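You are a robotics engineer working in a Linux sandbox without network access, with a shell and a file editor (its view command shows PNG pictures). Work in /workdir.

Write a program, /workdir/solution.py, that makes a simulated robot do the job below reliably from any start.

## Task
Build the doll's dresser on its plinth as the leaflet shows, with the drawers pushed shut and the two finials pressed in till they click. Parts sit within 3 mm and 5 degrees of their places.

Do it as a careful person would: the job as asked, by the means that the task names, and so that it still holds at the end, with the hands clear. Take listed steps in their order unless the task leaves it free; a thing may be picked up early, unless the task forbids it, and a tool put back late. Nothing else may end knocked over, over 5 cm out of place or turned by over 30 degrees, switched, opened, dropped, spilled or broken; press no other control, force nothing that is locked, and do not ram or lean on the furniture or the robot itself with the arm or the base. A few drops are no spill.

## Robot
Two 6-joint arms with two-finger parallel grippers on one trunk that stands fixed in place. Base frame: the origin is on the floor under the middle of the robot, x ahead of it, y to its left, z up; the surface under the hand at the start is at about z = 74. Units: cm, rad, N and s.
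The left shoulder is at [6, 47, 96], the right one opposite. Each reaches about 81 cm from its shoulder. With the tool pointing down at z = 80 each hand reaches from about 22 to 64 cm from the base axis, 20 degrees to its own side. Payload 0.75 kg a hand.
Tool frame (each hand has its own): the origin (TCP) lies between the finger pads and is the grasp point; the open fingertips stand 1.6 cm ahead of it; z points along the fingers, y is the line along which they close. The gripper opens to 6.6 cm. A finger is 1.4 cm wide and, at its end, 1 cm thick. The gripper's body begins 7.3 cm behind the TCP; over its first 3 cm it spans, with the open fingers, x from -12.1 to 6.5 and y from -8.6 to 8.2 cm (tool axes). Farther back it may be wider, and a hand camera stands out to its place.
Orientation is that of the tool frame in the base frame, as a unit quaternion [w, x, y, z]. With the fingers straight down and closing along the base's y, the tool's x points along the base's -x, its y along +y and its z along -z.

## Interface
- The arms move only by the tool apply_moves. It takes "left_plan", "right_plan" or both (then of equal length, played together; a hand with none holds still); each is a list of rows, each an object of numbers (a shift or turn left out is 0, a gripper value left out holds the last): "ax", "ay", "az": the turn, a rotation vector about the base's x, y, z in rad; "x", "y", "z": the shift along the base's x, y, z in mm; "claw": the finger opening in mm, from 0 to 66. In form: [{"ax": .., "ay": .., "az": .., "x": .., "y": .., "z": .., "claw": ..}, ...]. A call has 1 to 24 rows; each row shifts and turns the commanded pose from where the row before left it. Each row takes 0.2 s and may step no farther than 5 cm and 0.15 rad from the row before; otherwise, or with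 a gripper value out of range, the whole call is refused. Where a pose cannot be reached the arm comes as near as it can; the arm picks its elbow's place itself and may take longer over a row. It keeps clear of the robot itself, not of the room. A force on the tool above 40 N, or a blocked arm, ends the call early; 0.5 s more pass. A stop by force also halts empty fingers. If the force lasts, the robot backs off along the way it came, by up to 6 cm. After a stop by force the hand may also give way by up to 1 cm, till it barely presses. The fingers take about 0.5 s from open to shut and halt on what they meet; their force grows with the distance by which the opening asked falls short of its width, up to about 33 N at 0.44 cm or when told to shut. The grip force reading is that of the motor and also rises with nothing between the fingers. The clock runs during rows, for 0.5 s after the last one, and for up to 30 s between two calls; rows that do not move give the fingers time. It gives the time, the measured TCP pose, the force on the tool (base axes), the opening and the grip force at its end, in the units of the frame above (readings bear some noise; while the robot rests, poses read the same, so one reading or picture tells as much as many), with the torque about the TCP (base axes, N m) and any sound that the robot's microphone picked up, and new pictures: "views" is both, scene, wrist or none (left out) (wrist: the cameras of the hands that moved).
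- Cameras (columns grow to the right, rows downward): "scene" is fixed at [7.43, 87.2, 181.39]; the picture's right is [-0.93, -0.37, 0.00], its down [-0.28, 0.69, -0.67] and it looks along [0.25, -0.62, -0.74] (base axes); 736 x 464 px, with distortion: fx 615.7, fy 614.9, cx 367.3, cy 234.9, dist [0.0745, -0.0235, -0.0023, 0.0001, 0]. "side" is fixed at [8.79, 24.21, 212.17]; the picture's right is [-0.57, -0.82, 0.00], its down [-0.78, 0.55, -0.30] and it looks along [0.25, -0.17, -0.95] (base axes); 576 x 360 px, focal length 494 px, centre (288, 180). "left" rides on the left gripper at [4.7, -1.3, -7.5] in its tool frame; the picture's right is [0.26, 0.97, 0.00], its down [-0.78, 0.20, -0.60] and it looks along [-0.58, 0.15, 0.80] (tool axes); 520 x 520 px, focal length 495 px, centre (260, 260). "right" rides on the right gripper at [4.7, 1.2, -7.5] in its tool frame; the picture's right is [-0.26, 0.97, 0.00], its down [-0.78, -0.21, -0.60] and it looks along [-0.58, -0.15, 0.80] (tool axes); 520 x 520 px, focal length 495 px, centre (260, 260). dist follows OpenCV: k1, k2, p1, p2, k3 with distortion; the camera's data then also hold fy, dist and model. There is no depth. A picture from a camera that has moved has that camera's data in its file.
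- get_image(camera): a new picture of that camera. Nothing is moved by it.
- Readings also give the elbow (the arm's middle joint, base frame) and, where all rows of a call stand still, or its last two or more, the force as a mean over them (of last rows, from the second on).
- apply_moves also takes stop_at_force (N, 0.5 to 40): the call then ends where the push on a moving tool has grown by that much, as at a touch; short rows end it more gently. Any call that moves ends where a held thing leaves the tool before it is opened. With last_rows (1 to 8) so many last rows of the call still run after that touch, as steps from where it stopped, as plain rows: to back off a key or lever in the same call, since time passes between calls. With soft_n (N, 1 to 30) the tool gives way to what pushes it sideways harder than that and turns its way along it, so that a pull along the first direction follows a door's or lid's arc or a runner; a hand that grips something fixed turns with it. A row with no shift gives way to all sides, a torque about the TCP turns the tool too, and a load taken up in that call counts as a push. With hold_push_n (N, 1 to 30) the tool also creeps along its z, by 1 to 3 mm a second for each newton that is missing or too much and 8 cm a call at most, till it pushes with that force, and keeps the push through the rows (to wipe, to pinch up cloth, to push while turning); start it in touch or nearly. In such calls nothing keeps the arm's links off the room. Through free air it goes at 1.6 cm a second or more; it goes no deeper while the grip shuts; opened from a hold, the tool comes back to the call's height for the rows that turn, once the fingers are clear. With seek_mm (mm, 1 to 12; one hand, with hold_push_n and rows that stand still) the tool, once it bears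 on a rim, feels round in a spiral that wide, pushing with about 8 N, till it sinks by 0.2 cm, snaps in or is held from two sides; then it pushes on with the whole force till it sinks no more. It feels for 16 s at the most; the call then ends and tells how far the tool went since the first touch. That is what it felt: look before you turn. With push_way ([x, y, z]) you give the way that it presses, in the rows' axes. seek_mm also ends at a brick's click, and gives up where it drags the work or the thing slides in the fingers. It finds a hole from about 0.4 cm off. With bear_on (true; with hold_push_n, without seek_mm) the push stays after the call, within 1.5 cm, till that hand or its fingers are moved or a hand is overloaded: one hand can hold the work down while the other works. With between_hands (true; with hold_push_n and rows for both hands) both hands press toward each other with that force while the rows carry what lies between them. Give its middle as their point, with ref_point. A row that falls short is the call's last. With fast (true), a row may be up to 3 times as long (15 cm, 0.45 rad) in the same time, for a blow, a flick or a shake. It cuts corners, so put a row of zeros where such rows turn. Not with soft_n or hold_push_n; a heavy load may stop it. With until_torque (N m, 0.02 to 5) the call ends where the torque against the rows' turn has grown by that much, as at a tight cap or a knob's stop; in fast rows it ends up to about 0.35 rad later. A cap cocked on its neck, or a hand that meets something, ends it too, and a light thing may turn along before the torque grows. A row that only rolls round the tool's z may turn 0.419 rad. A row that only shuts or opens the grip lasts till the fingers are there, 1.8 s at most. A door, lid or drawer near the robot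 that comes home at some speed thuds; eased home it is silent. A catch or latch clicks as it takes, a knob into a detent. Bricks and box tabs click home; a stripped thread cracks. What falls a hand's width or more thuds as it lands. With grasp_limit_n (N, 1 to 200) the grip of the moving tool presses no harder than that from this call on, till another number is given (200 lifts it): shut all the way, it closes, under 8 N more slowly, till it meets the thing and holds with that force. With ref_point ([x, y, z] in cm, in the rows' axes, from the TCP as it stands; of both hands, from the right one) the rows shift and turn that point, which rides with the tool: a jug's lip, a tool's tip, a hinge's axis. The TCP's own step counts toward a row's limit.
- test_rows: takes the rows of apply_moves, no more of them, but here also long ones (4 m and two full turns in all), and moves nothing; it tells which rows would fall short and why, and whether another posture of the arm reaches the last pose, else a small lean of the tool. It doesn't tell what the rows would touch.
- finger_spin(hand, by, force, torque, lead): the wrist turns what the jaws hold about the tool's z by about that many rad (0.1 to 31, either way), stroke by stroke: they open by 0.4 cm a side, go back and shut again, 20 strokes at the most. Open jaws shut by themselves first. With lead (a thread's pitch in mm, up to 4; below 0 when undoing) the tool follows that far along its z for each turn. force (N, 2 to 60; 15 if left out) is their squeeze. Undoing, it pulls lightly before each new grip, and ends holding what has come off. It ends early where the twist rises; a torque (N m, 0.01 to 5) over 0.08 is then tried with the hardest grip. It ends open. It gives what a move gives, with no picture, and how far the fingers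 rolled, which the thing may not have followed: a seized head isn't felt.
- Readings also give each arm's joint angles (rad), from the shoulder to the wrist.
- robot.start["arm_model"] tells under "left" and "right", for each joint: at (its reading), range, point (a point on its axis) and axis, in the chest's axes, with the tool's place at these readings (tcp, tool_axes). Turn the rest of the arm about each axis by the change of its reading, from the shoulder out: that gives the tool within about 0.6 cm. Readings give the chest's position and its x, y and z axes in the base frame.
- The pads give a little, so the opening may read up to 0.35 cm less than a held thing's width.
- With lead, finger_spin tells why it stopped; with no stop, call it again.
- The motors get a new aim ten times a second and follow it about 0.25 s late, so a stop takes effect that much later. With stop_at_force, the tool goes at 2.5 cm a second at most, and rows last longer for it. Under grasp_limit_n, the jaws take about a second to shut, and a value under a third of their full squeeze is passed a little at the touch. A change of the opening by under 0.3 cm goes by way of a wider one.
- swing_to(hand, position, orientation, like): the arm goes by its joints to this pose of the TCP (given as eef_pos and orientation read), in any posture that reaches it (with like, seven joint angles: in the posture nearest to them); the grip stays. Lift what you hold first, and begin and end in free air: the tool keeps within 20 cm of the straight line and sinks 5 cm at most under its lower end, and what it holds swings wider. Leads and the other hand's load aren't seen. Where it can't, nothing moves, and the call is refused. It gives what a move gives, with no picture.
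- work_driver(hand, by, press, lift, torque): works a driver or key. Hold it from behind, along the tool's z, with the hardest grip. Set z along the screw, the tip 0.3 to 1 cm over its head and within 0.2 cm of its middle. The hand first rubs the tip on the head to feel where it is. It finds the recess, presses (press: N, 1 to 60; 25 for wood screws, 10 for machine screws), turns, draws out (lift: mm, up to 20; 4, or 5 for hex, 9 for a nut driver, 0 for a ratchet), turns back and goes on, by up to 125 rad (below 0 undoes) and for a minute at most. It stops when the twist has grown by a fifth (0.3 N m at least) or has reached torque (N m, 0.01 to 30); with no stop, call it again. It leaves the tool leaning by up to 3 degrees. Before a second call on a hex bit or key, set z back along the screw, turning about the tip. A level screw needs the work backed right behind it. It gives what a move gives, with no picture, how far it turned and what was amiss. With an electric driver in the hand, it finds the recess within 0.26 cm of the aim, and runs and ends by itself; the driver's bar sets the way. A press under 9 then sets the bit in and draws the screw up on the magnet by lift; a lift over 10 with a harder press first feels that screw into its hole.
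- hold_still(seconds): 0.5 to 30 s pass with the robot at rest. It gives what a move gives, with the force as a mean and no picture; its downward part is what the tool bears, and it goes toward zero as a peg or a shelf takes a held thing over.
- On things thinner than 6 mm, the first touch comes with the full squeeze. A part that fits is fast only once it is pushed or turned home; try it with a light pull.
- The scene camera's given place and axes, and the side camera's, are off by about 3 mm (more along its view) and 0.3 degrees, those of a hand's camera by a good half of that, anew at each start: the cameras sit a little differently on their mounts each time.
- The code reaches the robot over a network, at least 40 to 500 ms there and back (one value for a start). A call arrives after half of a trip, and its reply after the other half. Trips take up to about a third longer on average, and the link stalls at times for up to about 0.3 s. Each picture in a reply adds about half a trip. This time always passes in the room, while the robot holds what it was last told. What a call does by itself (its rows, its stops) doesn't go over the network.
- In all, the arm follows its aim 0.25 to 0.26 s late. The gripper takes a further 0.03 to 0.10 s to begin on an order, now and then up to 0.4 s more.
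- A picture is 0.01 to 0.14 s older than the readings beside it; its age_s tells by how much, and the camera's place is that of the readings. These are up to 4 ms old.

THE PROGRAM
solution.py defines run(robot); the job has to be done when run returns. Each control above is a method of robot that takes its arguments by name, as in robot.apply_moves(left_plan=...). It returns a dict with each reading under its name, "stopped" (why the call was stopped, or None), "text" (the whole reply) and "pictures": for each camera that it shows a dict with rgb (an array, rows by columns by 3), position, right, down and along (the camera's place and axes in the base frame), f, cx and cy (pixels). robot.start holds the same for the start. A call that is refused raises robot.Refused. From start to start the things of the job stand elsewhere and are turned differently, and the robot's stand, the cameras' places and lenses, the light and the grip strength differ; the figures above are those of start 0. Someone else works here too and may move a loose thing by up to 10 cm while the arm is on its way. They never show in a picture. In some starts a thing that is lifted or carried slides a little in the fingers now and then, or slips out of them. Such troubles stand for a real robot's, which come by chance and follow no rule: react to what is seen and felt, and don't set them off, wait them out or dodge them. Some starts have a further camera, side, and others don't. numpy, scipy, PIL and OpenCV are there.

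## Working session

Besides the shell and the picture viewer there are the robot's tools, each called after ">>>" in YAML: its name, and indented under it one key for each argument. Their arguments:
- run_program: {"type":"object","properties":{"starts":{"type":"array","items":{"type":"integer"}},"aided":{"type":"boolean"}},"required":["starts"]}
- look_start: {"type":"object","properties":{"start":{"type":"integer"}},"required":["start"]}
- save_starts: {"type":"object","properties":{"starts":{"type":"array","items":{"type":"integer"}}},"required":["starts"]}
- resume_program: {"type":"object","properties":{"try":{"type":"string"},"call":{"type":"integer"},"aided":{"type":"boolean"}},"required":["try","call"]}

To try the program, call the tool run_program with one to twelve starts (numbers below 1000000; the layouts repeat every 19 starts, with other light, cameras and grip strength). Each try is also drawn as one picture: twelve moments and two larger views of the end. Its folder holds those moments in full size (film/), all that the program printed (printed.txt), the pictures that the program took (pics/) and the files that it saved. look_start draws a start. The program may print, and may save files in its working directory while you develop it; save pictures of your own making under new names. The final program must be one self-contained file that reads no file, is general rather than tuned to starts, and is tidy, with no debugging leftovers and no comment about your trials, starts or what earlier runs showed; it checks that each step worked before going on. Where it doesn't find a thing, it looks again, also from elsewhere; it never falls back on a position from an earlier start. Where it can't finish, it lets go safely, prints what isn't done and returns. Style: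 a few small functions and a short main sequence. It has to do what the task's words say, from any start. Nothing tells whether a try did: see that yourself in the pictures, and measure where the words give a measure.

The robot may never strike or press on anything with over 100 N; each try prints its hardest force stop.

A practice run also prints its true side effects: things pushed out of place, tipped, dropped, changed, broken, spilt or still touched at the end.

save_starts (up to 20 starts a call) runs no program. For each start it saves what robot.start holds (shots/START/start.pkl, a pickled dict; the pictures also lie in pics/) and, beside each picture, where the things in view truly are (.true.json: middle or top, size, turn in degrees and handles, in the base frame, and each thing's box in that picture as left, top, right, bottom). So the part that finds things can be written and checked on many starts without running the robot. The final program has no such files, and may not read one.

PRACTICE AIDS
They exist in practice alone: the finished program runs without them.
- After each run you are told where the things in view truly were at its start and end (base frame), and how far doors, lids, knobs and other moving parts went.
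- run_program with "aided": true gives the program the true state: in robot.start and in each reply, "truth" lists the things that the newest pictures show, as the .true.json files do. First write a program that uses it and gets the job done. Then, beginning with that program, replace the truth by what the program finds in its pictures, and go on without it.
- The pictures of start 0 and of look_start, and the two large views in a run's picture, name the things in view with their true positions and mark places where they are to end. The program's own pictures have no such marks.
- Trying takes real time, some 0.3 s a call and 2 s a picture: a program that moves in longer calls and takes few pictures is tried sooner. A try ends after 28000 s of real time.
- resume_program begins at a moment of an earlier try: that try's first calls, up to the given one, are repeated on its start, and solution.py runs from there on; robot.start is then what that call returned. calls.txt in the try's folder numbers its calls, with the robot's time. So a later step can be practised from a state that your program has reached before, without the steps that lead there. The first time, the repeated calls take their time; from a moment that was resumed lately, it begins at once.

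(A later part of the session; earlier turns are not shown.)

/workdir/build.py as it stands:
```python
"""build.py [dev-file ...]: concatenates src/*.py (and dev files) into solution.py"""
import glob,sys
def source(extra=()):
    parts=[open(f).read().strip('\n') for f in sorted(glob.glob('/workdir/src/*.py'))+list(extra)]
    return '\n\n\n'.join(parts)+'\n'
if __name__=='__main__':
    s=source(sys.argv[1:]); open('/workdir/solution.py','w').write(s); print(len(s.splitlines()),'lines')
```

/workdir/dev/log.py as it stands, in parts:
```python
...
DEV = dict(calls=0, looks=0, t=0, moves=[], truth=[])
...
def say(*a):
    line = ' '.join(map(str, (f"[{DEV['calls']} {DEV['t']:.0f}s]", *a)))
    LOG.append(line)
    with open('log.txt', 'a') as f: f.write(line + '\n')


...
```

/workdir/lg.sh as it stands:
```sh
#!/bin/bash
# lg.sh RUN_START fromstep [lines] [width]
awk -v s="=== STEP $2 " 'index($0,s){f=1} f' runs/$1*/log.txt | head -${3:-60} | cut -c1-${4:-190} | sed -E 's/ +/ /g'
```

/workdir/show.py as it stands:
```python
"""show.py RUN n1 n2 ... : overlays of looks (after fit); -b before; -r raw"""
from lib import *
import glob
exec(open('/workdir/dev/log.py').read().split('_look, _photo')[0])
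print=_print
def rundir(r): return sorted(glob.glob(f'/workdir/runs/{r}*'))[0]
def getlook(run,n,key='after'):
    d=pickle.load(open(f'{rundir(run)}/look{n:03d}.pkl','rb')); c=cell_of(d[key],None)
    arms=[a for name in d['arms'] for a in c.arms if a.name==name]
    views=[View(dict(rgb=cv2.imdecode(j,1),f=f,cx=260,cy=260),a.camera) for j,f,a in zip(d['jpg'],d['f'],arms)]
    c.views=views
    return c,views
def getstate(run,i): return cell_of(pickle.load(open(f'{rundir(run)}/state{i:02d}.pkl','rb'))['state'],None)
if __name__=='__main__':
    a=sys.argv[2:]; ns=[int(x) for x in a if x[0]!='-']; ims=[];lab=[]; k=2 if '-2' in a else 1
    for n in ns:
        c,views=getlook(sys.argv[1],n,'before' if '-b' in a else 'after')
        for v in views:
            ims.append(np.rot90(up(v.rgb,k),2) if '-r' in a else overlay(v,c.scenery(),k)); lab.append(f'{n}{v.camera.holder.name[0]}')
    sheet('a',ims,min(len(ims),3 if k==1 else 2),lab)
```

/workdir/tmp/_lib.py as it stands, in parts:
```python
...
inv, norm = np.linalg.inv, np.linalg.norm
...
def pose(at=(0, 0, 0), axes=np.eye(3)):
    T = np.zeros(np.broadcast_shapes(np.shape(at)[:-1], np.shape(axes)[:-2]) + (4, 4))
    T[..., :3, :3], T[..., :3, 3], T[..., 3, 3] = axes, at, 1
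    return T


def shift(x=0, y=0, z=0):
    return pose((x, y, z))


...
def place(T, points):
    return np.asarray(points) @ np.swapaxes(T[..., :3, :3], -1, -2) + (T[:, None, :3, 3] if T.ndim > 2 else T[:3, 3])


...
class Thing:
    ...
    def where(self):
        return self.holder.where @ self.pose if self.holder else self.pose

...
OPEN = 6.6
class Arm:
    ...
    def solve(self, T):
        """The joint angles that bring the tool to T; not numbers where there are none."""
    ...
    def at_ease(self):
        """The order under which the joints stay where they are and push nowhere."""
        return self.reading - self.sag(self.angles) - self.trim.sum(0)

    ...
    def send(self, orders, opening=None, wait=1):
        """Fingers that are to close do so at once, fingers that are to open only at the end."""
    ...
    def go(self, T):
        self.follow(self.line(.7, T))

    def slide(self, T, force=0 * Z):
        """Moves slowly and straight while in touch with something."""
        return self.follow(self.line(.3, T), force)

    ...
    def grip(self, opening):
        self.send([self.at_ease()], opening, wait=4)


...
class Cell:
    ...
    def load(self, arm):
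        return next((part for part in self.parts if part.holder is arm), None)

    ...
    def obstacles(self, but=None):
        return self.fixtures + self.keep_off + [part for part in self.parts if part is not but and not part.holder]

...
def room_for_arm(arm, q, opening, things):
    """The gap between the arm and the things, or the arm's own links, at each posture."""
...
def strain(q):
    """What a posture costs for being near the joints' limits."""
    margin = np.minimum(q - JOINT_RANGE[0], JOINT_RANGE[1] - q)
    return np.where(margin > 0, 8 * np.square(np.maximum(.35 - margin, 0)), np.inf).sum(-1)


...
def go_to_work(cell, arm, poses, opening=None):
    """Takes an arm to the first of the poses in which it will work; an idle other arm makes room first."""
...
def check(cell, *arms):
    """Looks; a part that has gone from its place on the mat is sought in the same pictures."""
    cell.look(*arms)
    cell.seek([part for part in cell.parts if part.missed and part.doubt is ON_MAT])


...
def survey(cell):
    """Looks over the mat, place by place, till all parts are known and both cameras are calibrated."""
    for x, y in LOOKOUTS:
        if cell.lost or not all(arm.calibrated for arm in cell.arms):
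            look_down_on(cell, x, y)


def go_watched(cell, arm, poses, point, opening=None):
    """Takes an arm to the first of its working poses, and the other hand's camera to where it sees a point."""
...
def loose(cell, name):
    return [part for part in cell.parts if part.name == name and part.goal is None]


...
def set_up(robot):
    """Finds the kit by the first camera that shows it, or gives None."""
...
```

```bash
cd /workdir && cat fake.py; cat tmp/t2.py; ls runs/012_start19 | head -20
```

```text
"""fake.py START [drop=K] [first=I]: runs the logged build on a purely kinematic stand-in (catches exceptions)"""
import os,sys,shutil; os.environ['OMP_NUM_THREADS']='1'; os.environ['OPENBLAS_NUM_THREADS']='1'
sys.path.insert(0,'/workdir')
import build as _b
from tools import load,truth
ARGS=dict(a.split('=') for a in sys.argv[2:]); S=int(sys.argv[1])
START,TRUTH=load(S),truth(S)
src=_b.source(['/workdir/dev/log.py']); f=f'/workdir/tmp/_fake{S}.py'; open(f,'w').write(src)
out=f'/workdir/runs/fake{S}_start{S}'; shutil.rmtree(out,ignore_errors=True); os.makedirs(out); os.chdir(out)
exec(compile(src,f,'exec'))
cv2.setNumThreads(1); FRICTION*=0; SAG_BY_LEVER*=0; STIFFNESS*=30
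OFF={0:(0,0),8:(0,0),11:(0,0),1:(-5,0),3:(0,5),15:(0,5),17:(0,5),4:(-5,10),6:(5,10),7:(0,-5),16:(0,-5),18:(5,0)}
o=OFF.get(S%19,(-5,-5)); O=np.array([54+o[0],7.5+o[1],76.5])
class Sim:
    class Refused(Exception): pass
    def __init__(s):
        s.start=START; s.kit=shift(*O); s.w=Cell(s,s.kit); s.t=0; s.grips=0; s.moves=0
        for t in TRUTH:
            if 'doll' in t['name']: s.w.parts.append(Thing(t['name'].replace('doll ',''),shift(*(np.array(t['centre'])-O+(0,0,.03)))@turn(Z,t['yaw']+90),ON_MAT))
        s.cmd={a.name:a.where for a in s.w.arms}; s.also={}
    def reply(s,extra=''):
        r=dict(t=s.t,stopped=None,text='t: 0'+extra)
        for a in s.w.arms:
            r.update({a.name+'_joint angles':np.insert(a.reading,2,0).round(3),a.name+'_eef_pos':place(s.kit,a.where[:3,3]).round(2),a.name+'_opening':round(a.opening,2),a.name+'_ft_force':[0,0,0],a.name+'_grip_force':0})
        return r
    def put(s,a):
        q=a.solve(s.cmd[a.name])
        if not np.isfinite(q).all():
            old=JOINT_STOPS.copy(); JOINT_STOPS[:]+=[[-.2],[.2]]; q=a.solve(s.cmd[a.name]); JOINT_STOPS[:]=old
        a.reading=q+1.0*a.sag(q); a.where=a.tool(a.reading)
    def near(s,p):
        for step in STEPS:
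            d=step_to(p.where,step.goal)[:3]
            if step.name==p.name and norm(np.cross(d,step.way))<.6 and -9<d@step.way<step.gates[0]: return step,d@step.way
        return None,0
    def fall(s,p,wild=False):
        step,d=s.near(p); T=p.where
        if step and not wild: p.expect(shift(-d*step.way[0])@step.goal,ON_MAT); return
        rests=list(resting_poses(p.shape,1)); R=max(rests,key=lambda R:np.trace(R[:3,:3].T@T[:3,:3]))
        p.expect(shift(*T[:2,3],0)@R,ON_MAT)
    def swing_to(s,hand,position,orientation,like):
        s.cmd[hand]=inv(s.kit)@pose(position,Rotation.from_quat(np.roll(orientation,-1)).as_matrix()); s.put(s.arm(hand)); return s.reply()
    def arm(s,n): return s.w.arms[n=='right']
    def apply_moves(s,**k):
        (key,rows),=k.items(); a=s.arm(key[:-5]); extra=''; assert 1<=len(rows)<=24
        for r in rows:
            st=np.array([r.get(c,0) for c in ('x','y','z','ax','ay','az')])/(10,10,10,1,1,1); assert norm(st[:3])<=5 and norm(st[3:])<=.15
            s.cmd[a.name]=moved(s.cmd[a.name],st); s.put(a); s.t+=.2; p=s.w.load(a)
            if p:
                step,d=s.near(p)
                if step and d<0:
                    if d<-.03 and p.name=='finial': extra='\nsound: a click'
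                    a.reading=a.solve(shift(*step.way*d)@a.where); a.where=a.tool(a.reading)
            if 'claw' in r:
                c=r['claw']/10; assert 0<=c<=6.6
                if c>a.opening+.05:
                    s.also.pop(a.name,None)
                    if p and s.also: b=s.w.other(a); p.expect(inv(b.where)@p.where,GRIPPED,b); s.also={}
                    elif p: s.fall(p)
                    a.opening=c
                elif not p and a.name not in s.also:
                    was,a.opening=a.opening,c
                    for p in s.w.parts[1:] if c==0 and was>.3 else ():
                        if room(place(a.where,[PAD])[None],0,[p])[0]<.15 or 'drawer' in p.name and norm(place(a.where,PAD)-p.where[:3,3])<2:
                            L=place(inv(a.where)@p.where,p.shape.points); L=L[(abs(L[:,0]-.33)<1)&(abs(L[:,2]-1.2)<1)]
                            a.opening=np.ptp(L[:,1])-.1; s.grips+=1; s.moves=0
                            if p.holder: s.also[a.name]=1
                            else: p.expect(inv(a.where)@p.where,GRIPPED,a)
            if a.opening==0:
                for p in s.w.parts:
                    step,d=s.near(p)
                    if step and not p.holder:
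                        gap=place(p.where,step.spot)-place(a.where,(.33,0,1.7))
                        if norm(np.cross(gap,step.way))<.5 and -.5<gap@step.way<0: p.expect(shift(*step.way*min(d,-gap@step.way))@p.where,ON_MAT)
        s.moves+=1; s.t+=.7
        if str(s.grips) in ARGS.get('drop','').split(',') and s.moves==3 and s.w.load(a): say('FAKE DROP',s.w.load(a).name,s.w.load(a).where[:3,3]); p=s.w.load(a); p.expect(shift(*dice.uniform((-14,-8),(-9,8)),0)@pose(axes=p.where[:3,:3]),ON_MAT); s.fall(p,True); a.opening=0
        return s.reply(extra)
    def get_image(s,camera):
        if camera in('scene','side'): return dict(pictures=START['pictures'])
        a=s.arm(camera); pic=dict(rgb=np.zeros((1040,1040,3),np.uint8),f=990,cx=520,cy=520)
        d=draw(View(pic,a.camera),s.w.scenery()); rgb=cv2.resize(np.nan_to_num(d.colours,nan=170).astype(np.uint8)[d.face],(520,520),interpolation=cv2.INTER_AREA)
        return dict(pictures={camera:dict(rgb=rgb,f=495,cx=260,cy=260)},t=s.t)
if 'steps' in ARGS: STEPS[:]=[STEPS[int(k)] for k in ARGS['steps'].split(',')]
run(Sim())
import sys,os; sys.path.insert(0,'/workdir'); os.environ['OMP_NUM_THREADS']='1'; os.environ['OPENBLAS_NUM_THREADS']='1'
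from lib import *
def mkcell(s):
    c=Cell(Fake(load(s)),shift(*origin(s)))
    for t in truth(s):
        if 'doll' in t['name']: c.parts.append(Thing(t['name'].replace('doll ',''),shift(*(np.array(t['centre'])-origin(s)+(0,0,.03)))@turn(Z,t['yaw']+90),ON_MAT))
    return c
def desc(P,leg):
    T=P@leg.tool; sp=place(leg.tool,PAD)
    f=lambda v:','.join(f'{x+0:.1f}'.replace('0.','.').replace('-.0','0').replace('.0','0') if abs(x)<1 else f'{x:.1f}' for x in v)
    return f"{leg.arm.name[0].upper()}[{leg.width} @{f(sp)} z{f(leg.tool[:3,2])}]"
def sim(s):
    c=mkcell(s); lines=[]
    for i,step in enumerate(STEPS):
        t=time.time(); out=''; first=None
        for _ in range(9):
            try: pl=choose(c,step)
            except Mishap as e: out+=' FAIL '+str(e); p=loose(c,step.name)[0]; break
            cost,p,leg,nxt=pl; first=first if first is not None else cost
            if p.name!=step.name or (isinstance(nxt,Berth) and p not in [q for q in loose(c,step.name)]):
                out+=f' ASIDE {p.name} {p.pose[:2,3].round(0)}->{nxt.pose[:2,3].round(0)} '; p.expect(nxt.pose,ON_MAT); first=None; continue
            if not p.holder: out+=desc(p.where,leg); hold(p,leg); continue
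            hold(p,leg)
            if nxt is None: break
            if isinstance(nxt,Leg): out+=' >hand> '+desc(p.where,nxt); hold(p,nxt)
            else: out+=f' >down {nxt.pose[:2,3].round(0)} up{nxt.pose[2,:3].round(0)}> '; p.expect(nxt.pose,ON_MAT)
        else: out+=' LOOP'
        p.expect(step.goal,IN_PLACE); p.goal=step.goal
        if ALL or first is None or first>2.5 or 'FAIL' in out or '>' in out: lines.append(f'{s} {i} {step.name:13s} {first or 0:.1f} {out} ({time.time()-t:.0f}s)')
    return '\n'.join(lines)
ALL='-a' in sys.argv
if __name__=='__main__':
    with multiprocessing.Pool(2) as P:
        for r in P.imap(sim,[int(a) for a in sys.argv[1:] if a[0]!='-']): print(r,flush=True)
calls.txt
film
film.png
log.txt
look001.pkl
look002.pkl
look003.pkl
look004.pkl
look005.pkl
look006.pkl
look007.pkl
look008.pkl
look009.pkl
look010.pkl
look011.pkl
look012.pkl
look013.pkl
look014.pkl
look015.pkl
look016.pkl
```

```bash
cd /workdir && cat > dev/e2.py <<'EOF'
def dev_run(robot):
    cell = set_up(robot)
    survey(cell)
    DEV['loud'] = 0
    arm = cell.arms[0]
    panel = loose(cell, 'back panel')[0]
    DEV['part'] = panel
    def tool(y, ztop, s):
        R = np.c_[np.cross(s * X, -Z), s * X, -Z]
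        return panel.where @ pose((0, y, 8.5 + ztop), R)
    s = min((1, -1), key=lambda s: np.nan_to_num(strain(arm.solve(tool(0, 0, s))), nan=99, posinf=99))
    say('s', s, arm.solve(tool(0, 0, s)))
    def probe(tag):
        arm.grip(0)
        L = place(inv(arm.where) @ panel.where, [(0, -5.5, 8.5), (0, 5.5, 8.5)])
        k = abs(L[:, 0]).argmin()
        say('PROBE', tag, 'corner', L[k].round(2), 'panel on', np.sign(L[1 - k, 0]), 'open', arm.opening)
        arm.grip(2)
    for side in (-1, 1):
        go_watched(cell, arm, [tool(side * 5, 4, s), tool(side * 5, -2, s)], place(panel.where, (0, side * 5.5, 8.5)), 2)
        check(cell, *cell.arms)
        for ztop in (.7, -2):
            arm.go(tool(side * 5.2, ztop, s))
            check(cell, *cell.arms)
            for d in np.arange(0, 2.3, .18):
                arm.slide(tool(side * (5.5 + d), ztop, s))
                probe(f'side {side} top {ztop}')
                if arm.opening < .03: break
            arm.go(tool(side * 5.2, ztop, s))
        arm.go(tool(side * 4, 1, s))
        if side == 1:
            for z in np.arange(1, 2.1, .12):
                arm.slide(tool(4, z, s)); probe('tip')
        arm.go(tool(side * 4, 4, s))
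    best = None
    for d in [p for p in cell.parts if 'drawer' in p.name and 'shelf' not in p.name]:
        for a in cell.arms:
            for s in (1, -1):
                T = d.where @ pose((.7, 0, 1.53 + 1.64), np.c_[np.cross(s * X, -Z), s * X, -Z]) @ shift(-.33)
                c = np.nan_to_num(strain(a.solve(T)), nan=99, posinf=99) + (room_for_arm(a, np.nan_to_num(a.solve(T @ shift(z=2)))[None], 1, cell.obstacles(but=d))[0] < 1) * 50
                if best is None or c < best[0]: best = c, d, a, T
    c, d, a, T = best
    DEV['part'] = d
    go_to_work(cell, a, [T @ shift(z=-2), T], 3)
    P = inv(d.where) @ T
    check(cell, a)
    a.grip(1)
    for depth in (.25, .5, .8, 1.2, 1.6, 2.2):
        a.go(d.where @ P @ shift(z=depth))
        a.send([a.at_ease()], 4.2, wait=6)
        say('PROBE inner', depth, 'rim at', place(inv(a.where) @ d.where, (.7, 0, 1.53)).round(2), 'open', a.opening, 'y1', (3.8 - a.opening) / 2)
        a.grip(.6)
    a.go(d.where @ P @ shift(z=-3))
EOF
python3 build.py dev/log.py dev/e2.py
```

```text
2111 lines
```

>>> run_program:
  starts: [2]
  aided: true

```text
start 2: the program ran to its end; ended at 404 s after 248 calls; force stops 0; side effects: none; picture: runs/013_start2/film.png
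truly, at the start (base frame, cm): cupboard side middle [32.7, 15.0, 81.1], turned -90.0 degrees; cupboard side middle [32.7, 19.7, 81.1], turned -90.0 degrees; cupboard side middle [32.7, 24.4, 81.1], turned -90.0 degrees; drawer shelf middle [45.5, -15.7, 77.6], turned -90.0 degrees; dresser worktop middle [54.2, -15.7, 77.8], turned -90.0 degrees; back panel middle [55.8, 28.0, 85.0], turned -90.0 degrees; red doll drawer middle [37.1, 7.7, 78.0], turned 8.0 degrees; red doll drawer middle [39.8, 31.4, 78.0], turned 120.0 degrees; blue doll drawer middle [43.9, -27.6, 78.0], turned -105.0 degrees; blue doll drawer middle [30.6, -27.6, 78.0], turned 75.0 degrees; rack side middle [32.4, 29.5, 81.6], turned -90.0 degrees; rack side middle [32.4, 34.0, 81.6], turned -90.0 degrees; plate shelf middle [31.5, -15.7, 77.6], turned -90.0 degrees; plate shelf middle [49.9, 24.0, 77.6], turned -90.0 degrees; cornice middle [38.0, -15.7, 77.8], turned -90.0 degrees; finial middle [49.5, -28.3, 78.3], turned -90.0 degrees
truly, at the end (base frame, cm): cupboard side middle [32.7, 15.0, 81.1], turned -90.0 degrees; cupboard side middle [32.7, 19.7, 81.1], turned -90.0 degrees; cupboard side middle [32.7, 24.4, 81.1], turned -90.0 degrees; drawer shelf middle [45.5, -15.7, 77.6], turned -90.0 degrees; dresser worktop middle [54.2, -15.7, 77.8], turned -90.0 degrees; back panel middle [55.8, 28.0, 85.0], turned -90.0 degrees; red doll drawer middle [37.2, 7.8, 78.0], turned 8.0 degrees; red doll drawer middle [39.8, 31.4, 78.0], turned 120.0 degrees; blue doll drawer middle [43.9, -27.6, 78.0], turned -105.0 degrees; blue doll drawer middle [30.6, -27.6, 78.0], turned 75.0 degrees; rack side middle [32.4, 29.5, 81.6], turned -90.0 degrees; rack side middle [32.4, 34.0, 81.6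], turned -90.0 degrees; plate shelf middle [31.5, -15.7, 77.6], turned -90.0 degrees; plate shelf middle [49.9, 24.0, 77.6], turned -90.0 degrees; cornice middle [38.1, -15.7, 77.8], turned -90.0 degrees; finial middle [49.5, -28.3, 78.3], turned -90.0 degrees
[248 404s] real 285 cpu 14 step None |
```

```bash
cd /workdir && grep -E "PROBE|look|!!| s " runs/013_start2/log.txt | sed -E 's/ +/ /g; s/^\[[0-9]+ [0-9]+s\] //; s/PROBE //' | cut -c1-120
```

```text
look_down_on -7 22
look1 l +8.6 -2.7 +0.5|+0.6 -2.7 +0.4 all 726/785
look_down_on -7 -24
look2 r +5.0 -1.2 +0.1|-0.5 +1.1 -1.1 all 971/1083
s 1 [ 0.35 0.7 0.92 -0. 1.52 -1.22]
look3 l -0.8 -0.9 -0.7|+0.2 +0.2 -0.1 r +0.1 -0.7 +0.7|-0.0 +0.0 -0.0 all 504/587
look4 l +0.1 -0.3 +0.3|+0.0 +0.0 -0.0 r -0.1 +0.2 +0.0|-0.0 -0.0 +0.0 all 463/545
side -1 top 0.7 corner [-0.04 0.09 0.65] panel on 1.0 open 0.41
side -1 top 0.7 corner [0.06 0.11 0.53] panel on 1.0 open 0.4
side -1 top 0.7 corner [ 0.18 -0.02 0.83] panel on 1.0 open 0.4
side -1 top 0.7 corner [0.38 0.08 0.81] panel on 1.0 open 0.39
side -1 top 0.7 corner [ 0.65 -0.07 0.76] panel on 1.0 open 0.0
side -1 top 0.7 corner [0.73 0.06 0.65] panel on 1.0 open 0.0
side -1 top 0.7 corner [0.92 0.04 0.81] panel on 1.0 open 0.0
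side -1 top 0.7 corner [ 1.13 -0.04 0.78] panel on 1.0 open 0.0
side -1 top 0.7 corner [1.24 0.06 1.05] panel on 1.0 open 0.0
side -1 top 0.7 corner [1.41 0.1 0.55] panel on 1.0 open 0.0
side -1 top 0.7 corner [1.66 0.09 0.82] panel on 1.0 open 0.0
side -1 top 0.7 corner [1.87 0.2 0.44] panel on 1.0 open 0.01
side -1 top 0.7 corner [2.13 0.1 0.75] panel on 1.0 open 0.0
look5 l +0.2 +0.2 +0.8|+0.1 -0.1 +0.1 r -0.7 -0.3 -1.6|-0.2 +0.1 +0.0 all 489/571
side -1 top -2 corner [-0.05 0.05 -1.89] panel on 1.0 open 0.42
side -1 top -2 corner [ 0.06 0.04 -1.78] panel on 1.0 open 0.46
side -1 top -2 corner [ 0.23 0.02 -1.96] panel on 1.0 open 0.43
side -1 top -2 corner [ 0.46 -0.04 -1.8 ] panel on 1.0 open 0.44
side -1 top -2 corner [ 0.68 -0.04 -1.86] panel on 1.0 open 0.01
side -1 top -2 corner [ 0.87 -0.1 -1.73] panel on 1.0 open 0.0
side -1 top -2 corner [ 0.97 -0.08 -1.59] panel on 1.0 open 0.0
side -1 top -2 corner [ 1.21 0.07 -1.9 ] panel on 1.0 open 0.0
side -1 top -2 corner [ 1.41 0.07 -1.87] panel on 1.0 open 0.0
side -1 top -2 corner [ 1.56 -0.14 -1.41] panel on 1.0 open 0.0
side -1 top -2 corner [ 1.75 -0.06 -1.59] panel on 1.0 open 0.01
side -1 top -2 corner [ 1.92 -0.1 -2.04] panel on 1.0 open 0.0
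side -1 top -2 corner [ 2.14 -0.1 -1.44] panel on 1.0 open 0.0
look6 l +0.4 -0.7 -1.3|-0.2 -0.1 -0.1 r +2.9 -0.8 +1.9|+0.2 +0.0 -0.2 all 370/400
look7 l -0.0 +0.4 +0.4|-0.0 +0.0 +0.1 r +0.4 -0.1 -0.1|+0.0 -0.0 +0.0 all 352/401
side 1 top 0.7 corner [0.02 0.02 0.74] panel on -1.0 open 0.42
side 1 top 0.7 corner [-0.08 -0.04 0.67] panel on -1.0 open 0.4
side 1 top 0.7 corner [-0.32 -0.12 0.69] panel on -1.0 open 0.44
side 1 top 0.7 corner [-0.47 -0.1 0.64] panel on -1.0 open 0.37
side 1 top 0.7 corner [-0.58 -0.08 0.66] panel on -1.0 open 0.4
side 1 top 0.7 corner [-0.97 -0.16 0.74] panel on -1.0 open 0.01
side 1 top 0.7 corner [-1.01 0.01 0.51] panel on -1.0 open 0.0
side 1 top 0.7 corner [-1.2 -0.08 0.61] panel on -1.0 open 0.02
side 1 top 0.7 corner [-1.4 -0. 0.64] panel on -1.0 open 0.0
side 1 top 0.7 corner [-1.65 -0.08 0.73] panel on -1.0 open 0.0
side 1 top 0.7 corner [-1.83 -0.01 0.67] panel on -1.0 open 0.01
side 1 top 0.7 corner [-2.03 -0.12 0.67] panel on -1.0 open 0.0
side 1 top 0.7 corner [-1.99 -0.19 0.69] panel on -1.0 open 0.0
look8 l -0.5 +0.5 -0.1|-0.0 -0.1 -0.2 r +1.5 -1.2 -3.5|-0.4 -0.1 -0.2 all 311/383
side 1 top -2 corner [ 0.06 0.01 -2.08] panel on -1.0 open 0.44
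side 1 top -2 corner [-0.21 -0.04 -2.01] panel on -1.0 open 0.44
side 1 top -2 corner [-0.21 -0.02 -1.97] panel on -1.0 open 0.42
side 1 top -2 corner [-0.39 -0.04 -1.99] panel on -1.0 open 0.46
side 1 top -2 corner [-0.64 -0.03 -2.03] panel on -1.0 open 0.0
side 1 top -2 corner [-0.89 0.05 -2.05] panel on -1.0 open 0.0
side 1 top -2 corner [-1.14 0.12 -1.99] panel on -1.0 open 0.0
side 1 top -2 corner [-1.24 0.06 -1.89] panel on -1.0 open 0.0
side 1 top -2 corner [-1.46 -0.05 -2.02] panel on -1.0 open 0.02
side 1 top -2 corner [-1.62 0.13 -2.15] panel on -1.0 open 0.01
side 1 top -2 corner [-1.85 -0.15 -1.82] panel on -1.0 open 0.0
side 1 top -2 corner [-1.92 -0.07 -2.02] panel on -1.0 open 0.0
side 1 top -2 corner [-2.04 0.09 -2.02] panel on -1.0 open 0.01
tip corner [ 1.5 -0.13 1.11] panel on -1.0 open 0.43
tip corner [ 1.49 -0.2 1.12] panel on -1.0 open 0.39
tip corner [ 1.53 -0.11 1.21] panel on -1.0 open 0.38
tip corner [1.55 0. 1.36] panel on -1.0 open 0.41
tip corner [ 1.5 -0.04 1.52] panel on -1.0 open 0.39
tip corner [ 1.5 -0.1 1.65] panel on -1.0 open 0.0
tip corner [ 1.55 -0.07 1.63] panel on -1.0 open 0.02
tip corner [ 1.58 -0.26 1.94] panel on -1.0 open 0.01
tip corner [ 1.57 -0.17 2.03] panel on -1.0 open 0.0
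tip corner [ 1.6 -0.12 2.03] panel on -1.0 open 0.0
look9 l -0.6 +1.5 -1.9|+0.2 -0.1 +0.1 all 370/395
inner 0.25 rim at [ 0.36 -0.06 1.36] open 2.16 y1 0.8199999999999998
inner 0.5 rim at [ 0.28 -0.09 1.16] open 2.19 y1 0.8049999999999999
inner 0.8 rim at [0.32 0.04 0.9 ] open 2.18 y1 0.8099999999999998
inner 1.2 rim at [0.42 0.03 0.45] open 2.18 y1 0.8099999999999998
inner 1.6 rim at [ 0.36 -0.08 0.02] open 2.18 y1 0.8099999999999998
inner 2.2 rim at [ 0.34 -0.08 -0.62] open 2.16 y1 0.8199999999999998
```

```bash
cd /workdir && cat > dev/e2.py <<'EOF'
def dev_run(robot):
    cell = set_up(robot)
    survey(cell)
    DEV['loud'] = 0
    arm = cell.arms[0]
    side = min(loose(cell, 'cupboard side'), key=lambda p: p.where[1, 3])
    DEV['part'] = side
    def tool(y, ztop, s):
        R = np.c_[np.cross(s * X, -Z), s * X, -Z]
        return side.where @ pose((0, y, 3.5 + ztop), R)
    def probe(tag):
        arm.grip(2.5)
        L = place(inv(arm.where) @ side.where, (0, -.3, 3.5))
        say('PROBE', tag, 'corner', L.round(2), 'open', arm.opening, 'F', arm.robot.r.hold_still(seconds=.5)['left_grip_force'])
        arm.grip(OPEN)
    for s in (1, -1):
        try:
            go_watched(cell, arm, [tool(0, 4, s), tool(0, -4, s)], place(side.where, (0, 0, 2)), OPEN)
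            check(cell, *cell.arms)
            for ztop in (-1, -3.2, -5):
                arm.go(tool(0, ztop, s))
                check(cell, *cell.arms)
                for d in (0, .45, .65, .85, 1.1, 1.4, 1.8, 2.3, 2.9):
                    arm.slide(tool(-.3 - d, ztop, s))
                    probe(f's {s} top {ztop}')
            arm.go(tool(-3, 4, s))
        except Mishap as e:
            say('PROBE', e)
EOF
python3 build.py dev/log.py dev/e2.py
```

```text
2086 lines
```

>>> run_program:
  starts: [0]
  aided: true

```text
start 0: the program ran to its end; ended at 357 s after 252 calls; force stops 0; side effects: none; picture: runs/014_start0/film.png
truly, at the start (base frame, cm): cupboard side middle [37.7, 20.0, 81.1], turned -90.0 degrees; cupboard side middle [37.7, 24.7, 81.1], turned -90.0 degrees; cupboard side middle [37.7, 29.4, 81.1], turned -90.0 degrees; drawer shelf middle [50.5, -10.7, 77.6], turned -90.0 degrees; dresser worktop middle [59.2, -10.7, 77.8], turned -90.0 degrees; back panel middle [60.8, 33.0, 85.0], turned -90.0 degrees; red doll drawer middle [44.5, 11.7, 78.0], turned -108.0 degrees; red doll drawer middle [46.3, 29.0, 78.0], turned -63.0 degrees; blue doll drawer middle [45.5, -23.3, 78.0], turned -90.0 degrees; blue doll drawer middle [36.5, -23.3, 78.0], turned -90.0 degrees; rack side middle [37.4, 34.5, 81.6], turned -90.0 degrees; rack side middle [37.4, 39.0, 81.6], turned -90.0 degrees; plate shelf middle [36.5, -10.7, 77.6], turned -90.0 degrees; plate shelf middle [54.9, 29.0, 77.6], turned -90.0 degrees; cornice middle [43.0, -10.7, 77.8], turned -90.0 degrees; finial middle [54.5, -23.3, 78.3], turned -90.0 degrees
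truly, at the end (base frame, cm): cupboard side middle [37.7, 19.9, 81.1], turned -90.0 degrees; cupboard side middle [37.7, 24.7, 81.1], turned -90.0 degrees; cupboard side middle [37.7, 29.4, 81.1], turned -90.0 degrees; drawer shelf middle [50.5, -10.7, 77.6], turned -90.0 degrees; dresser worktop middle [59.2, -10.7, 77.8], turned -90.0 degrees; back panel middle [60.8, 33.0, 85.0], turned -90.0 degrees; red doll drawer middle [44.5, 11.7, 78.0], turned -108.0 degrees; red doll drawer middle [46.3, 29.0, 78.0], turned -63.0 degrees; blue doll drawer middle [45.5, -23.3, 78.0], turned -90.0 degrees; blue doll drawer middle [36.5, -23.3, 78.0], turned -90.0 degrees; rack side middle [37.4, 34.5, 81.6], turned -90.0 degrees; rack side middle [37.4, 39.0, 81.6], turned -90.0 degrees; plate shelf middle [36.5, -10.7, 77.6], turned -90.0 degrees; plate shelf middle [54.9, 29.0, 77.6], turned -90.0 degrees; cornice middle [43.1, -10.7, 77.8], turned -90.0 degrees; finial middle [54.5, -23.3, 78.3], turned -90.0 degrees
[198 357s] real 287 cpu 12 step None |
```

```bash
cd /workdir && grep -E "PROBE|!!|PRINT" runs/014_start0/log.txt | sed -E 's/ +/ /g; s/^\[[0-9]+ [0-9]+s\] //; s/PROBE //; s/corner//' | cut -c1-120
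```

```text
s 1 top -1  [-0.05 0.02 -0.93] open 4.36 F 32.3
s 1 top -1  [ 0.59 -0.08 -0.98] open 4.38 F 33.1
s 1 top -1  [ 0.68 -0.02 -0.93] open 2.47 F 0.1
s 1 top -1  [ 0.96 -0.02 -0.89] open 2.5 F 0.0
s 1 top -1  [ 1.21 -0.03 -0.98] open 2.51 F 0.0
s 1 top -1  [ 1.45 -0.07 -0.96] open 2.56 F 0.1
s 1 top -1  [ 1.82 0. -0.87] open 2.54 F 0.0
s 1 top -1  [ 2.36 -0.12 -0.94] open 2.58 F 0.1
s 1 top -1  [ 2.94 0. -1. ] open 2.56 F 0.2
s 1 top -3.2  [ 0.01 -0.02 -3.13] open 4.41 F 32.9
s 1 top -3.2  [ 0.55 -0.03 -3.24] open 4.43 F 32.2
s 1 top -3.2  [ 0.89 0.24 -3.12] open 3.77 F 33.7
s 1 top -3.2  [ 1.01 -0.22 -3.26] open 3.77 F 33.2
s 1 top -3.2  [ 1.08 -0.06 -3.21] open 3.74 F 32.7
s 1 top -3.2  [ 1.38 -0.05 -3.21] open 2.48 F 0.1
s 1 top -3.2  [ 1.81 -0.1 -3.17] open 2.49 F 0.1
s 1 top -3.2  [ 2.39 -0.07 -3.27] open 2.55 F 0.1
s 1 top -3.2  [ 3. -0.07 -3.17] open 2.53 F 0.0
s 1 top -5  [ 0.02 0.04 -4.92] open 4.4 F 33.6
s 1 top -5  [ 0.42 -0.05 -4.92] open 4.4 F 32.6
s 1 top -5  [ 0.55 -0.02 -4.93] open 4.35 F 32.7
s 1 top -5  [ 0.97 0.16 -4.89] open 3.76 F 33.1
s 1 top -5  [ 1.28 -0.15 -4.85] open 3.74 F 33.1
s 1 top -5  [ 1.51 0.1 -4.94] open 2.49 F 0.0
s 1 top -5  [ 1.86 0.02 -4.87] open 2.52 F 0.1
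s 1 top -5  [ 2.39 0.01 -4.84] open 2.57 F 0.1
s 1 top -5  [ 2.98 -0.03 -4.89] open 2.56 F 0.0
s -1 top -1  [ 0.05 -0.05 -0.95] open 4.39 F 33.0
s -1 top -1  [-0.52 -0. -0.89] open 2.55 F 0.0
s -1 top -1  [-0.64 -0.06 -0.83] open 2.52 F 0.0
s -1 top -1  [-0.89 -0.05 -0.87] open 2.54 F 0.0
s -1 top -1  [-1.13 0. -0.89] open 2.55 F 0.1
s -1 top -1  [-1.49 -0.08 -0.92] open 2.52 F 0.0
s -1 top -1  [-1.83 0.04 -0.97] open 2.55 F 0.1
s -1 top -1  [-2.27 -0.06 -0.9 ] open 2.56 F 0.1
s -1 top -1  [-2.91 -0.01 -0.91] open 2.54 F 0.2
s -1 top -3.2  [ 0.08 0. -3.16] open 4.46 F 32.7
s -1 top -3.2  [-0.55 -0.19 -3. ] open 3.93 F 32.6
s -1 top -3.2  [-0.67 0.09 -3.08] open 3.73 F 33.0
s -1 top -3.2  [-0.82 0.02 -3.06] open 3.75 F 32.8
s -1 top -3.2  [-1.15 0.03 -3.14] open 2.46 F 0.0
s -1 top -3.2  [-1.29 -0.03 -3.14] open 2.48 F 0.0
s -1 top -3.2  [-1.82 0.12 -3.11] open 2.54 F 0.0
s -1 top -3.2  [-2.23 0.02 -3.12] open 2.53 F 0.1
s -1 top -3.2  [-2.82 0.1 -3.03] open 2.54 F 0.1
s -1 top -5  [ 0.03 -0.08 -4.97] open 4.43 F 33.0
s -1 top -5  [-0.43 -0.06 -4.99] open 4.42 F 32.9
s -1 top -5  [-0.79 -0.07 -4.98] open 3.9 F 33.2
s -1 top -5  [-0.88 0. -4.96] open 3.92 F 33.7
s -1 top -5  [-1.05 -0.04 -4.97] open 3.93 F 33.0
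s -1 top -5  [-1.38 -0.15 -4.99] open 3.91 F 33.1
s -1 top -5  [-1.79 -0.02 -4.95] open 3.91 F 33.3
s -1 top -5  [-2.25 0.03 -4.97] open 3.75 F 33.0
s -1 top -5  [-2.92 -0.04 -4.98] open 2.56 F 0.0
```

```bash
cd /workdir && grep -n -B12 -A3 -m1 "MISHAP" runs/012_start22/log.txt | sed -E 's/ +/ /g' | cut -c1-200; n=$(grep -m1 MISHAP runs/012_start22/log.txt | sed -E 's/^\[([0-9]+).*/\1/'); grep -E "^ *($((n-1))|$n)\b" runs/012_start22/calls.txt | cut -c1-600; echo; ./lg.sh 012_start34 4 48 170
```

```text
117-[121 260s] look25 l -0.1 -0.1 -0.1|+0.0 -0.0 -0.0 r -0.2 +0.1 -0.1|-0.0 -0.0 +0.0 all 941/1167 MISSED cupboard side 11/110
118-[121 260s] drawer shelf 122/141 togo 1.32 off -12.8 +0.1 +0.6|+0.4 -0.2 -0.1 changed -0.1 +0.0 -0.1|+0.1 +0.1 -0.0 true-est +0.2 -0.0 +0.1 yaw 0 tilt 1
119-[121 260s] let_go 
120-[123 265s] l move -0.0 +4.8 +11.0 miss -0.7 -0.6 -0.5|+0.0 -0.2 -0.1 F [13.0, -7.8, -3.6] open 5.5/0.0 
121-[124 267s] l move -0.1 +9.3 +21.1 miss -0.2 -0.2 -0.6|-0.2 -0.0 +0.2 F [12.0, -7.6, -3.5] open 5.5/0.3 
122-[124 267s] seat 
123-[126 267s] look26 l +0.3 -0.1 +0.4|+0.0 -0.1 +0.1 r -0.3 +0.2 -0.2|-0.0 -0.0 +0.1 all 1160/1380 MISSED cupboard side 26/110
124-[126 267s] drawer shelf 164/174 togo 1.28 off -12.4 -0.1 -0.0|-0.0 +0.2 +0.2 changed +0.3 -0.2 -0.7|-0.4 +0.3 +0.3 true-est +0.9 +0.1 -0.1 yaw 0 tilt 0
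125-[126 267s] press drawer shelf 0.0
126-[132 287s] look27 l -1.3 -3.1 +1.4|-0.0 -0.2 -0.6 r +1.5 -3.2 -3.2|-0.5 +0.3 -0.6 all 749/826
127-[132 287s] drawer shelf 132/141 togo 1.27 off -12.5 -0.1 -0.1|-0.0 -0.3 +0.2 changed +0.0 +0.1 -0.1|+0.0 -0.4 +0.0 true-est +0.9 +0.1 -0.1 yaw 0 tilt 0
128-[133 290s] l move +10.8 +4.0 -0.8 miss -0.2 -0.4 -0.9|-0.1 -0.1 +0.3 F [-5.4, 6.1, 4.1] open 0.0/26.2 
129:[134 292s] MISHAP in press the left arm stopped: out of reach
130-[134 292s] MISHAP in seat the left arm stopped: out of reach
131-[134 292s] PRINT Trying again: the left arm stopped: out of reach.
132-[134 292s] recover 
133 290.4 s apply_moves
134 291.9 s apply_moves

[152 318s] === STEP 4 worktop
[152 318s] take worktop at [ 5.2 -18.2 1.3] right w5.8 at [ 0. -6. 0.2] z[ 0. 0.67 -0.74] cam[0. 0.7 0.7]
[154 325s] look33 r +1.3 -1.1 -0.8|-0.3 +0.1 -0.3 all 530/679 MISSED finial 0/27
[154 325s] worktop 396/443 at [ 5.19 -18.24 1.31] [-0.5 -0.1 0.2] changed -0.1 -0.4 +0.1|-0.5 -0.1 +0.2 true-est +0.1 +0.4 -0.1 yaw 0 tilt 0
[155 329s] r move -1.9 +14.8 -14.7 miss +1.0 -0.5 +1.5|-0.2 +0.0 -0.1 F [-16.1, -6.8, 3.6] open 6.58/0.0 
[156 331s] r move -1.0 +10.4 -12.7 miss -0.5 -0.9 +0.9|+0.1 +0.1 -0.3 F [-15.2, -7.0, 3.8] open 6.58/0.1 
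[158 336s] r move +0.0 +0.0 +27.0 miss -0.2 -1.0 -1.8|-0.3 +0.1 -0.0 F [15.7, 5.5, -5.7] open 5.76/32.7 
[158 336s] hand_over 
[161 344s] look34 r -1.1 -0.4 -1.6|-0.1 +0.3 +0.0 all 528/708
[161 344s] worktop 257/380 at [-15.25 -9.84 9.87] [ 8.9 19.8 17. ] changed +2.0 +0.7 -3.0|-1.2 +3.6 -0.3 true-est +6.5 -2.6 +14.3 yaw 10 tilt 33
[161 344s] take worktop at [-15.25 -9.84 9.87] left w5.8 at [0. 0. 0.2] z[ 0. -0.81 -0.59] cam[ 0. -0.6 0.8]
[167 368s] look35 l +4.5 -3.8 -0.1|-0.5 -0.8 -0.1 r -2.0 +1.6 +0.7|+0.1 -0.2 +0.5 all 1277/1620 MISSED cornice 62/213 MISSED red drawer 16/80
[167 368s] worktop 1035/1101 at [-15.29 -9.74 10.71] [16.3 21.2 16.4] changed +5.3 -0.6 -5.8|+0.5 +7.5 -0.0 true-est -4.1 +2.4 +1.9 yaw 14 tilt 27
[167 368s] search ['red drawer'] -> []
[167 368s] search ['red drawer'] -> []
[168 378s] l move -3.4 +0.9 +10.7 miss +0.8 -0.4 +0.5|-0.6 -0.2 +0.1 F [-6.9, 6.0, -0.5] open 6.6/0.1 
[170 378s] look36 l -0.8 +0.6 +0.1|+0.3 +0.3 +0.1 r -1.7 +0.7 +0.5|+0.0 +0.2 +0.1 all 1281/1403
[170 378s] worktop 940/982 at [-15.5 -9.65 10.68] [15.4 21.2 16.6] changed -0.5 +0.1 +0.8|-0.1 -0.8 -0.0 true-est -3.0 +1.5 +1.2 yaw 14 tilt 26
[171 382s] l move -3.3 -11.5 -16.8 miss -0.2 -1.9 +0.7|-0.3 +0.1 +0.0 F [-5.5, 6.4, 2.0] open 6.6/0.1 
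[172 385s] l move +0.2 +1.9 -0.7 miss -0.2 +0.7 +0.2|-0.0 +0.0 +0.0 F [-7.2, 6.7, 1.8] open 6.6/0.2 
[173 387s] l move -0.5 -10.1 -11.8 miss +0.3 +0.1 +0.4|-0.0 +0.0 +0.0 F [-6.6, 5.8, 2.4] open 6.6/0.0 
[176 393s] r move +5.7 -7.8 +7.1 miss -2.0 +1.0 -1.4|-0.3 +0.2 +0.4 F [0.4, 1.9, -5.7] open 6.63/0.0 
[177 395s] r move +11.0 -14.8 +13.7 miss -1.3 +1.4 -0.7|-0.1 +0.1 +0.3 F [1.8, 3.4, -5.6] open 6.63/0.0 
[177 395s] fit_in worktop to [0. 0. 8.9]
[183 410s] look37 l +0.5 +1.3 +3.7|-0.4 +0.6 +0.2 r -8.0 -2.1 -9.8|-0.9 +1.4 +1.3 all 865/1489
[183 410s] worktop 687/1211 at [-3.78 -3.65 11.2 ] [ 1. -0.7 -8.5] changed +0.8 +0.2 +0.6|-0.5 -2.0 +2.6 true-est -3.2 -0.5 -1.0 yaw -8 tilt 1
[184 418s] l move +36.0 +37.0 -10.8 miss -36.0 -38.2 +0.7|-0.6 +0.4 -6.7 F [-10.1, -2.7, 5.1] open 5.79/32.6 
[185 423s] l move +36.0 +38.2 -0.7 miss -35.9 -37.5 +0.1|-0.1 +0.3 -6.7 F [-16.2, -1.5, 5.8] open 5.79/33.3 
[186 427s] l move +35.9 +37.5 -0.1 miss -34.8 -37.9 -0.2|-0.4 +0.2 -6.4 F [-11.1, -4.4, 5.8] open 5.82/32.6 
[187 432s] l move +34.8 +37.9 +0.2 miss -34.5 -37.9 -0.3|-0.2 +0.2 -6.2 F [-17.6, -1.5, 5.3] open 5.83/32.9 
[188 436s] l move +34.5 +37.9 +0.3 miss -34.1 -37.6 -0.1|-0.1 +0.2 -6.0 F [-15.2, -3.9, 4.5] open 5.83/33.1 
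[189 441s] l move +34.1 +37.6 -7.9 miss -31.9 -39.1 +6.6|-0.4 -0.4 -6.2 F [-16.8, -1.5, 11.1] open 5.84/33.1 push 1.5
[191 441s] look38 l -2.2 -1.2 -2.0|-0.2 +0.0 -0.1 r +1.3 +0.8 +2.7|+0.2 -0.6 -0.1 all 881/1459 MISSED cupboard side 0/31
[191 441s] worktop 700/1120 at [-3.58 -4.09 9.94] [-5.6 -2.9 -7.9] changed +1.5 +0.3 +0.1|+0.0 +4.9 +3.1 true-est -0.2 +0.9 +1.6 yaw -8 tilt 6
[192 444s] l move -0.0 +0.0 +4.6 miss -1.2 -0.7 -4.2|+0.4 +0.4 +0.0 F [-8.5, 3.8, -5.1] open 5.84/33.4 
[194 444s] look39 l -0.4 +0.4 +0.0|+0.0 -0.1 +0.1 r -0.1 -0.1 -0.3|-0.0 -0.0 +0.0 all 851/1437
[194 444s] worktop 673/1106 at [-3.74 -4.12 9.98] [-5.3 -2.9 -7.8] changed +0.1 -0.0 -0.0|+0.2 +0.2 +0.3 true-est -0.6 +0.2 +1.2 yaw -8 tilt 5
[195 453s] l move +36.1 +40.7 +2.9 miss -34.1 -37.9 -0.5|-0.1 +0.3 -6.2 F [-11.9, -4.2, 5.1] open 5.98/33.2 
[196 457s] l move +34.1 +37.9 +0.5 miss -34.5 -37.8 -1.3|-0.3 +0.6 -6.0 F [-12.4, -4.2, 3.4] open 5.96/32.9 
[197 461s] l move +34.5 +37.8 +1.3 miss -34.0 -37.7 -1.3|-0.1 +0.5 -5.7 F [-11.0, -5.0, 4.1] open 5.99/33.0 
[198 465s] l move +34.0 +37.7 +1.3 miss -33.1 -37.6 -1.4|-0.1 +0.3 -5.9 F [-16.1, -3.9, 4.3] open 6.0/33.5 
[199 470s] l move +33.1 +37.6 +1.4 miss -32.6 -37.9 -1.6|-0.1 +0.4 -5.5 F [-15.9, -5.8, 3.9] open 6.02/32.8 
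[200 474s] l move +32.6 +37.9 -6.4 miss -31.2 -38.3 +5.5|-0.1 -0.5 -5.8 F [-21.9, -1.1, 8.2] open 6.02/33.0 push 1.5
[202 474s] look40 l -0.5 -0.9 -0.3|-0.1 -0.1 -0.0 r +1.3 +0.0 +1.3|+0.1 -0.1 -0.2 all 708/1380
[202 474s] worktop 563/1086 at [-3.35 -4.08 9.98] [-4.4 -1.3 -9.1] changed +1.7 +0.9 +0.5|-2.4 +4.0 +2.7 true-est +0.5 -0.2 +1.2 yaw -9 tilt 5
[202 474s] REFOUND worktop 563/1086 -> 729/1122 by -0.0 -0.0 +0.6|+0.2 +1.1 +0.5 true-est +0.6 +0.2 +1.7 yaw -9 tilt 5
[203 480s] l move -0.0 -0.0 +4.7 miss -0.5 -0.2 -4.5|+0.5 +0.0 -0.0 F [-8.0, 1.9, -6.6] open 6.05/33.3 
[205 480s] look41 l +0.3 +0.2 -0.1|+0.1 -0.1 +0.1 r +0.0 +0.1 +0.3|-0.0 -0.0 +0.0 all 893/1450 MISSED cupboard side 0/40
```

```bash
cd /workdir && cat > tmp/t40.py <<'EOF'
import sys; sys.path.insert(0,'/workdir')
from show import *
M=pickle.load(open(rundir(sys.argv[1])+'/moves.pkl','rb'))
c=getstate(sys.argv[1],0)
np.set_printoptions(precision=3)
for i,m in enumerate(M):
    if m[0]!='move': continue
    _,name,start,path,order,reading,error,force,trim,phase,F=m
    miss=reading+error[:6]-path[-1]
    if abs(miss).max()>float(sys.argv[2]):
        print(i,name,phase,len(path),'start',start,'\n   goal',path[-1],'miss',miss,'\n   min',path.min(0),'max',path.max(0),'err',error[:6])
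        if len(sys.argv)>3: print(path[::2]); break
EOF
python3 tmp/t40.py 012_start34 .04 1; for s in 19 20 21 22 23 24 25 26 28 35 37; do echo $s; python3 tmp/t40.py 012_start$s .04 | head -9; done; sed -n 176,184p runs/012_start34/calls.txt
```

```text
127 left travel 28 start [0.748 0.491 1.639 0.833 0.728 2.208] 
   goal [0.345 0.72  1.362 1.109 1.018 1.304] miss [ 0.081  0.002  0.008  0.002  0.031 -0.021] 
   min [0.345 0.494 1.362 0.745 0.737 1.289] max [0.742 0.72  1.674 1.132 1.018 2.175] err [ 0.003  0.012 -0.009 -0.018  0.025  0.054]
[[0.742 0.494 1.641 0.829 0.737 2.175]
 [0.722 0.502 1.647 0.814 0.767 2.069]
 [0.691 0.516 1.656 0.789 0.815 1.898]
 [0.66  0.529 1.666 0.765 0.863 1.727]
 [0.64  0.538 1.672 0.75  0.893 1.621]
 [0.634 0.54  1.674 0.745 0.902 1.588]
 [0.602 0.542 1.659 0.793 0.912 1.551]
 [0.542 0.546 1.631 0.882 0.931 1.482]
 [0.465 0.551 1.595 0.995 0.955 1.395]
 [0.406 0.555 1.567 1.084 0.974 1.326]
 [0.373 0.557 1.552 1.132 0.984 1.289]
 [0.37  0.578 1.529 1.129 0.988 1.291]
 [0.355 0.663 1.429 1.117 1.006 1.299]
 [0.345 0.72  1.362 1.109 1.018 1.304]]
19
20
301 left take 6 start [ 0.723 -0.242  2.641 -0.831  0.472 -1.716] 
   goal [ 0.699 -0.174  2.638 -0.914  0.419 -1.64 ] miss [ 0.004 -0.002  0.004 -0.04  -0.002  0.043] 
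   min [ 0.699 -0.236  2.638 -0.914  0.419 -1.709] max [ 0.721 -0.174  2.641 -0.839  0.466 -1.64 ] err [-0.006 -0.001 -0.002  0.01   0.022 -0.037]
21
22
94 left travel 60 start [ 0.919  0.685  1.779 -1.709  0.774 -2.366] 
   goal [ 0.3  -0.35  1.9   0.    1.5   0.3 ] miss [-0.015  0.014 -0.046  0.021  0.032 -0.006] 
   min [ 0.3   -0.35   1.799 -1.698  0.782 -2.365] max [0.97  0.666 1.9   0.    1.5   0.3  ] err [-0.038 -0.004 -0.008  0.124 -0.025  0.025]
96 left travel 3 start [ 0.285 -0.336  1.854  0.021  1.532  0.294] 
   goal [ 0.3  -0.35  1.9   0.    1.5   0.3 ] miss [-0.005  0.012 -0.045  0.014  0.024 -0.003] 
   min [ 0.292 -0.35   1.877  0.     1.5    0.297] max [ 0.3   -0.343  1.9    0.01   1.516  0.3  ] err [-0.038 -0.004 -0.008  0.124 -0.025  0.025]
23
24
25
26
28
265 left travel 31 start [ 1.044 -0.164  2.595 -1.169  0.674 -1.152] 
   goal [ 1.069  0.984  0.48  -0.65   1.329 -2.024] miss [-0.001  0.02  -0.043  0.004  0.015 -0.014] 
   min [ 1.046 -0.143  0.48  -1.159  0.687 -2.024] max [ 1.1    0.984  2.556 -0.65   1.354 -1.169] err [-0.004 -0.007  0.001  0.027  0.056 -0.061]
268 left fit_in 6 start [ 1.067  0.998  0.461 -0.624  1.335 -2.032] 
   goal [ 1.065  0.991  0.481 -0.627  1.329 -2.029] miss [ 0.001  0.005 -0.047 -0.     0.018 -0.009] 
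   min [ 1.065  0.991  0.441 -0.627  1.329 -2.047] max [ 1.066  1.     0.481 -0.623  1.354 -2.029] err [-0.005 -0.005  0.001  0.024  0.057 -0.06 ]
456 left travel 56 start [ 1.106  0.916  0.977 -0.18   1.638  2.701] 
   goal [ 0.703  0.846  0.568  0.317  1.453 -0.86 ] miss [ 0.003  0.034 -0.07  -0.007  0.036  0.018] 
   min [ 0.573  0.503  0.568 -0.178  1.453 -0.86 ] max [1.097 0.909 0.975 0.317 1.748 2.662] err [-0.009 -0.006  0.007  0.024  0.057 -0.064]
35
37
176 392.6 s apply_moves
177 394.7 s apply_moves
178 398.4 s apply_moves
179 401.9 s apply_moves
180 405.9 s apply_moves
181 409.5 s apply_moves
182 409.8 s get_image
183 410.3 s get_image
184 418.4 s apply_moves
```

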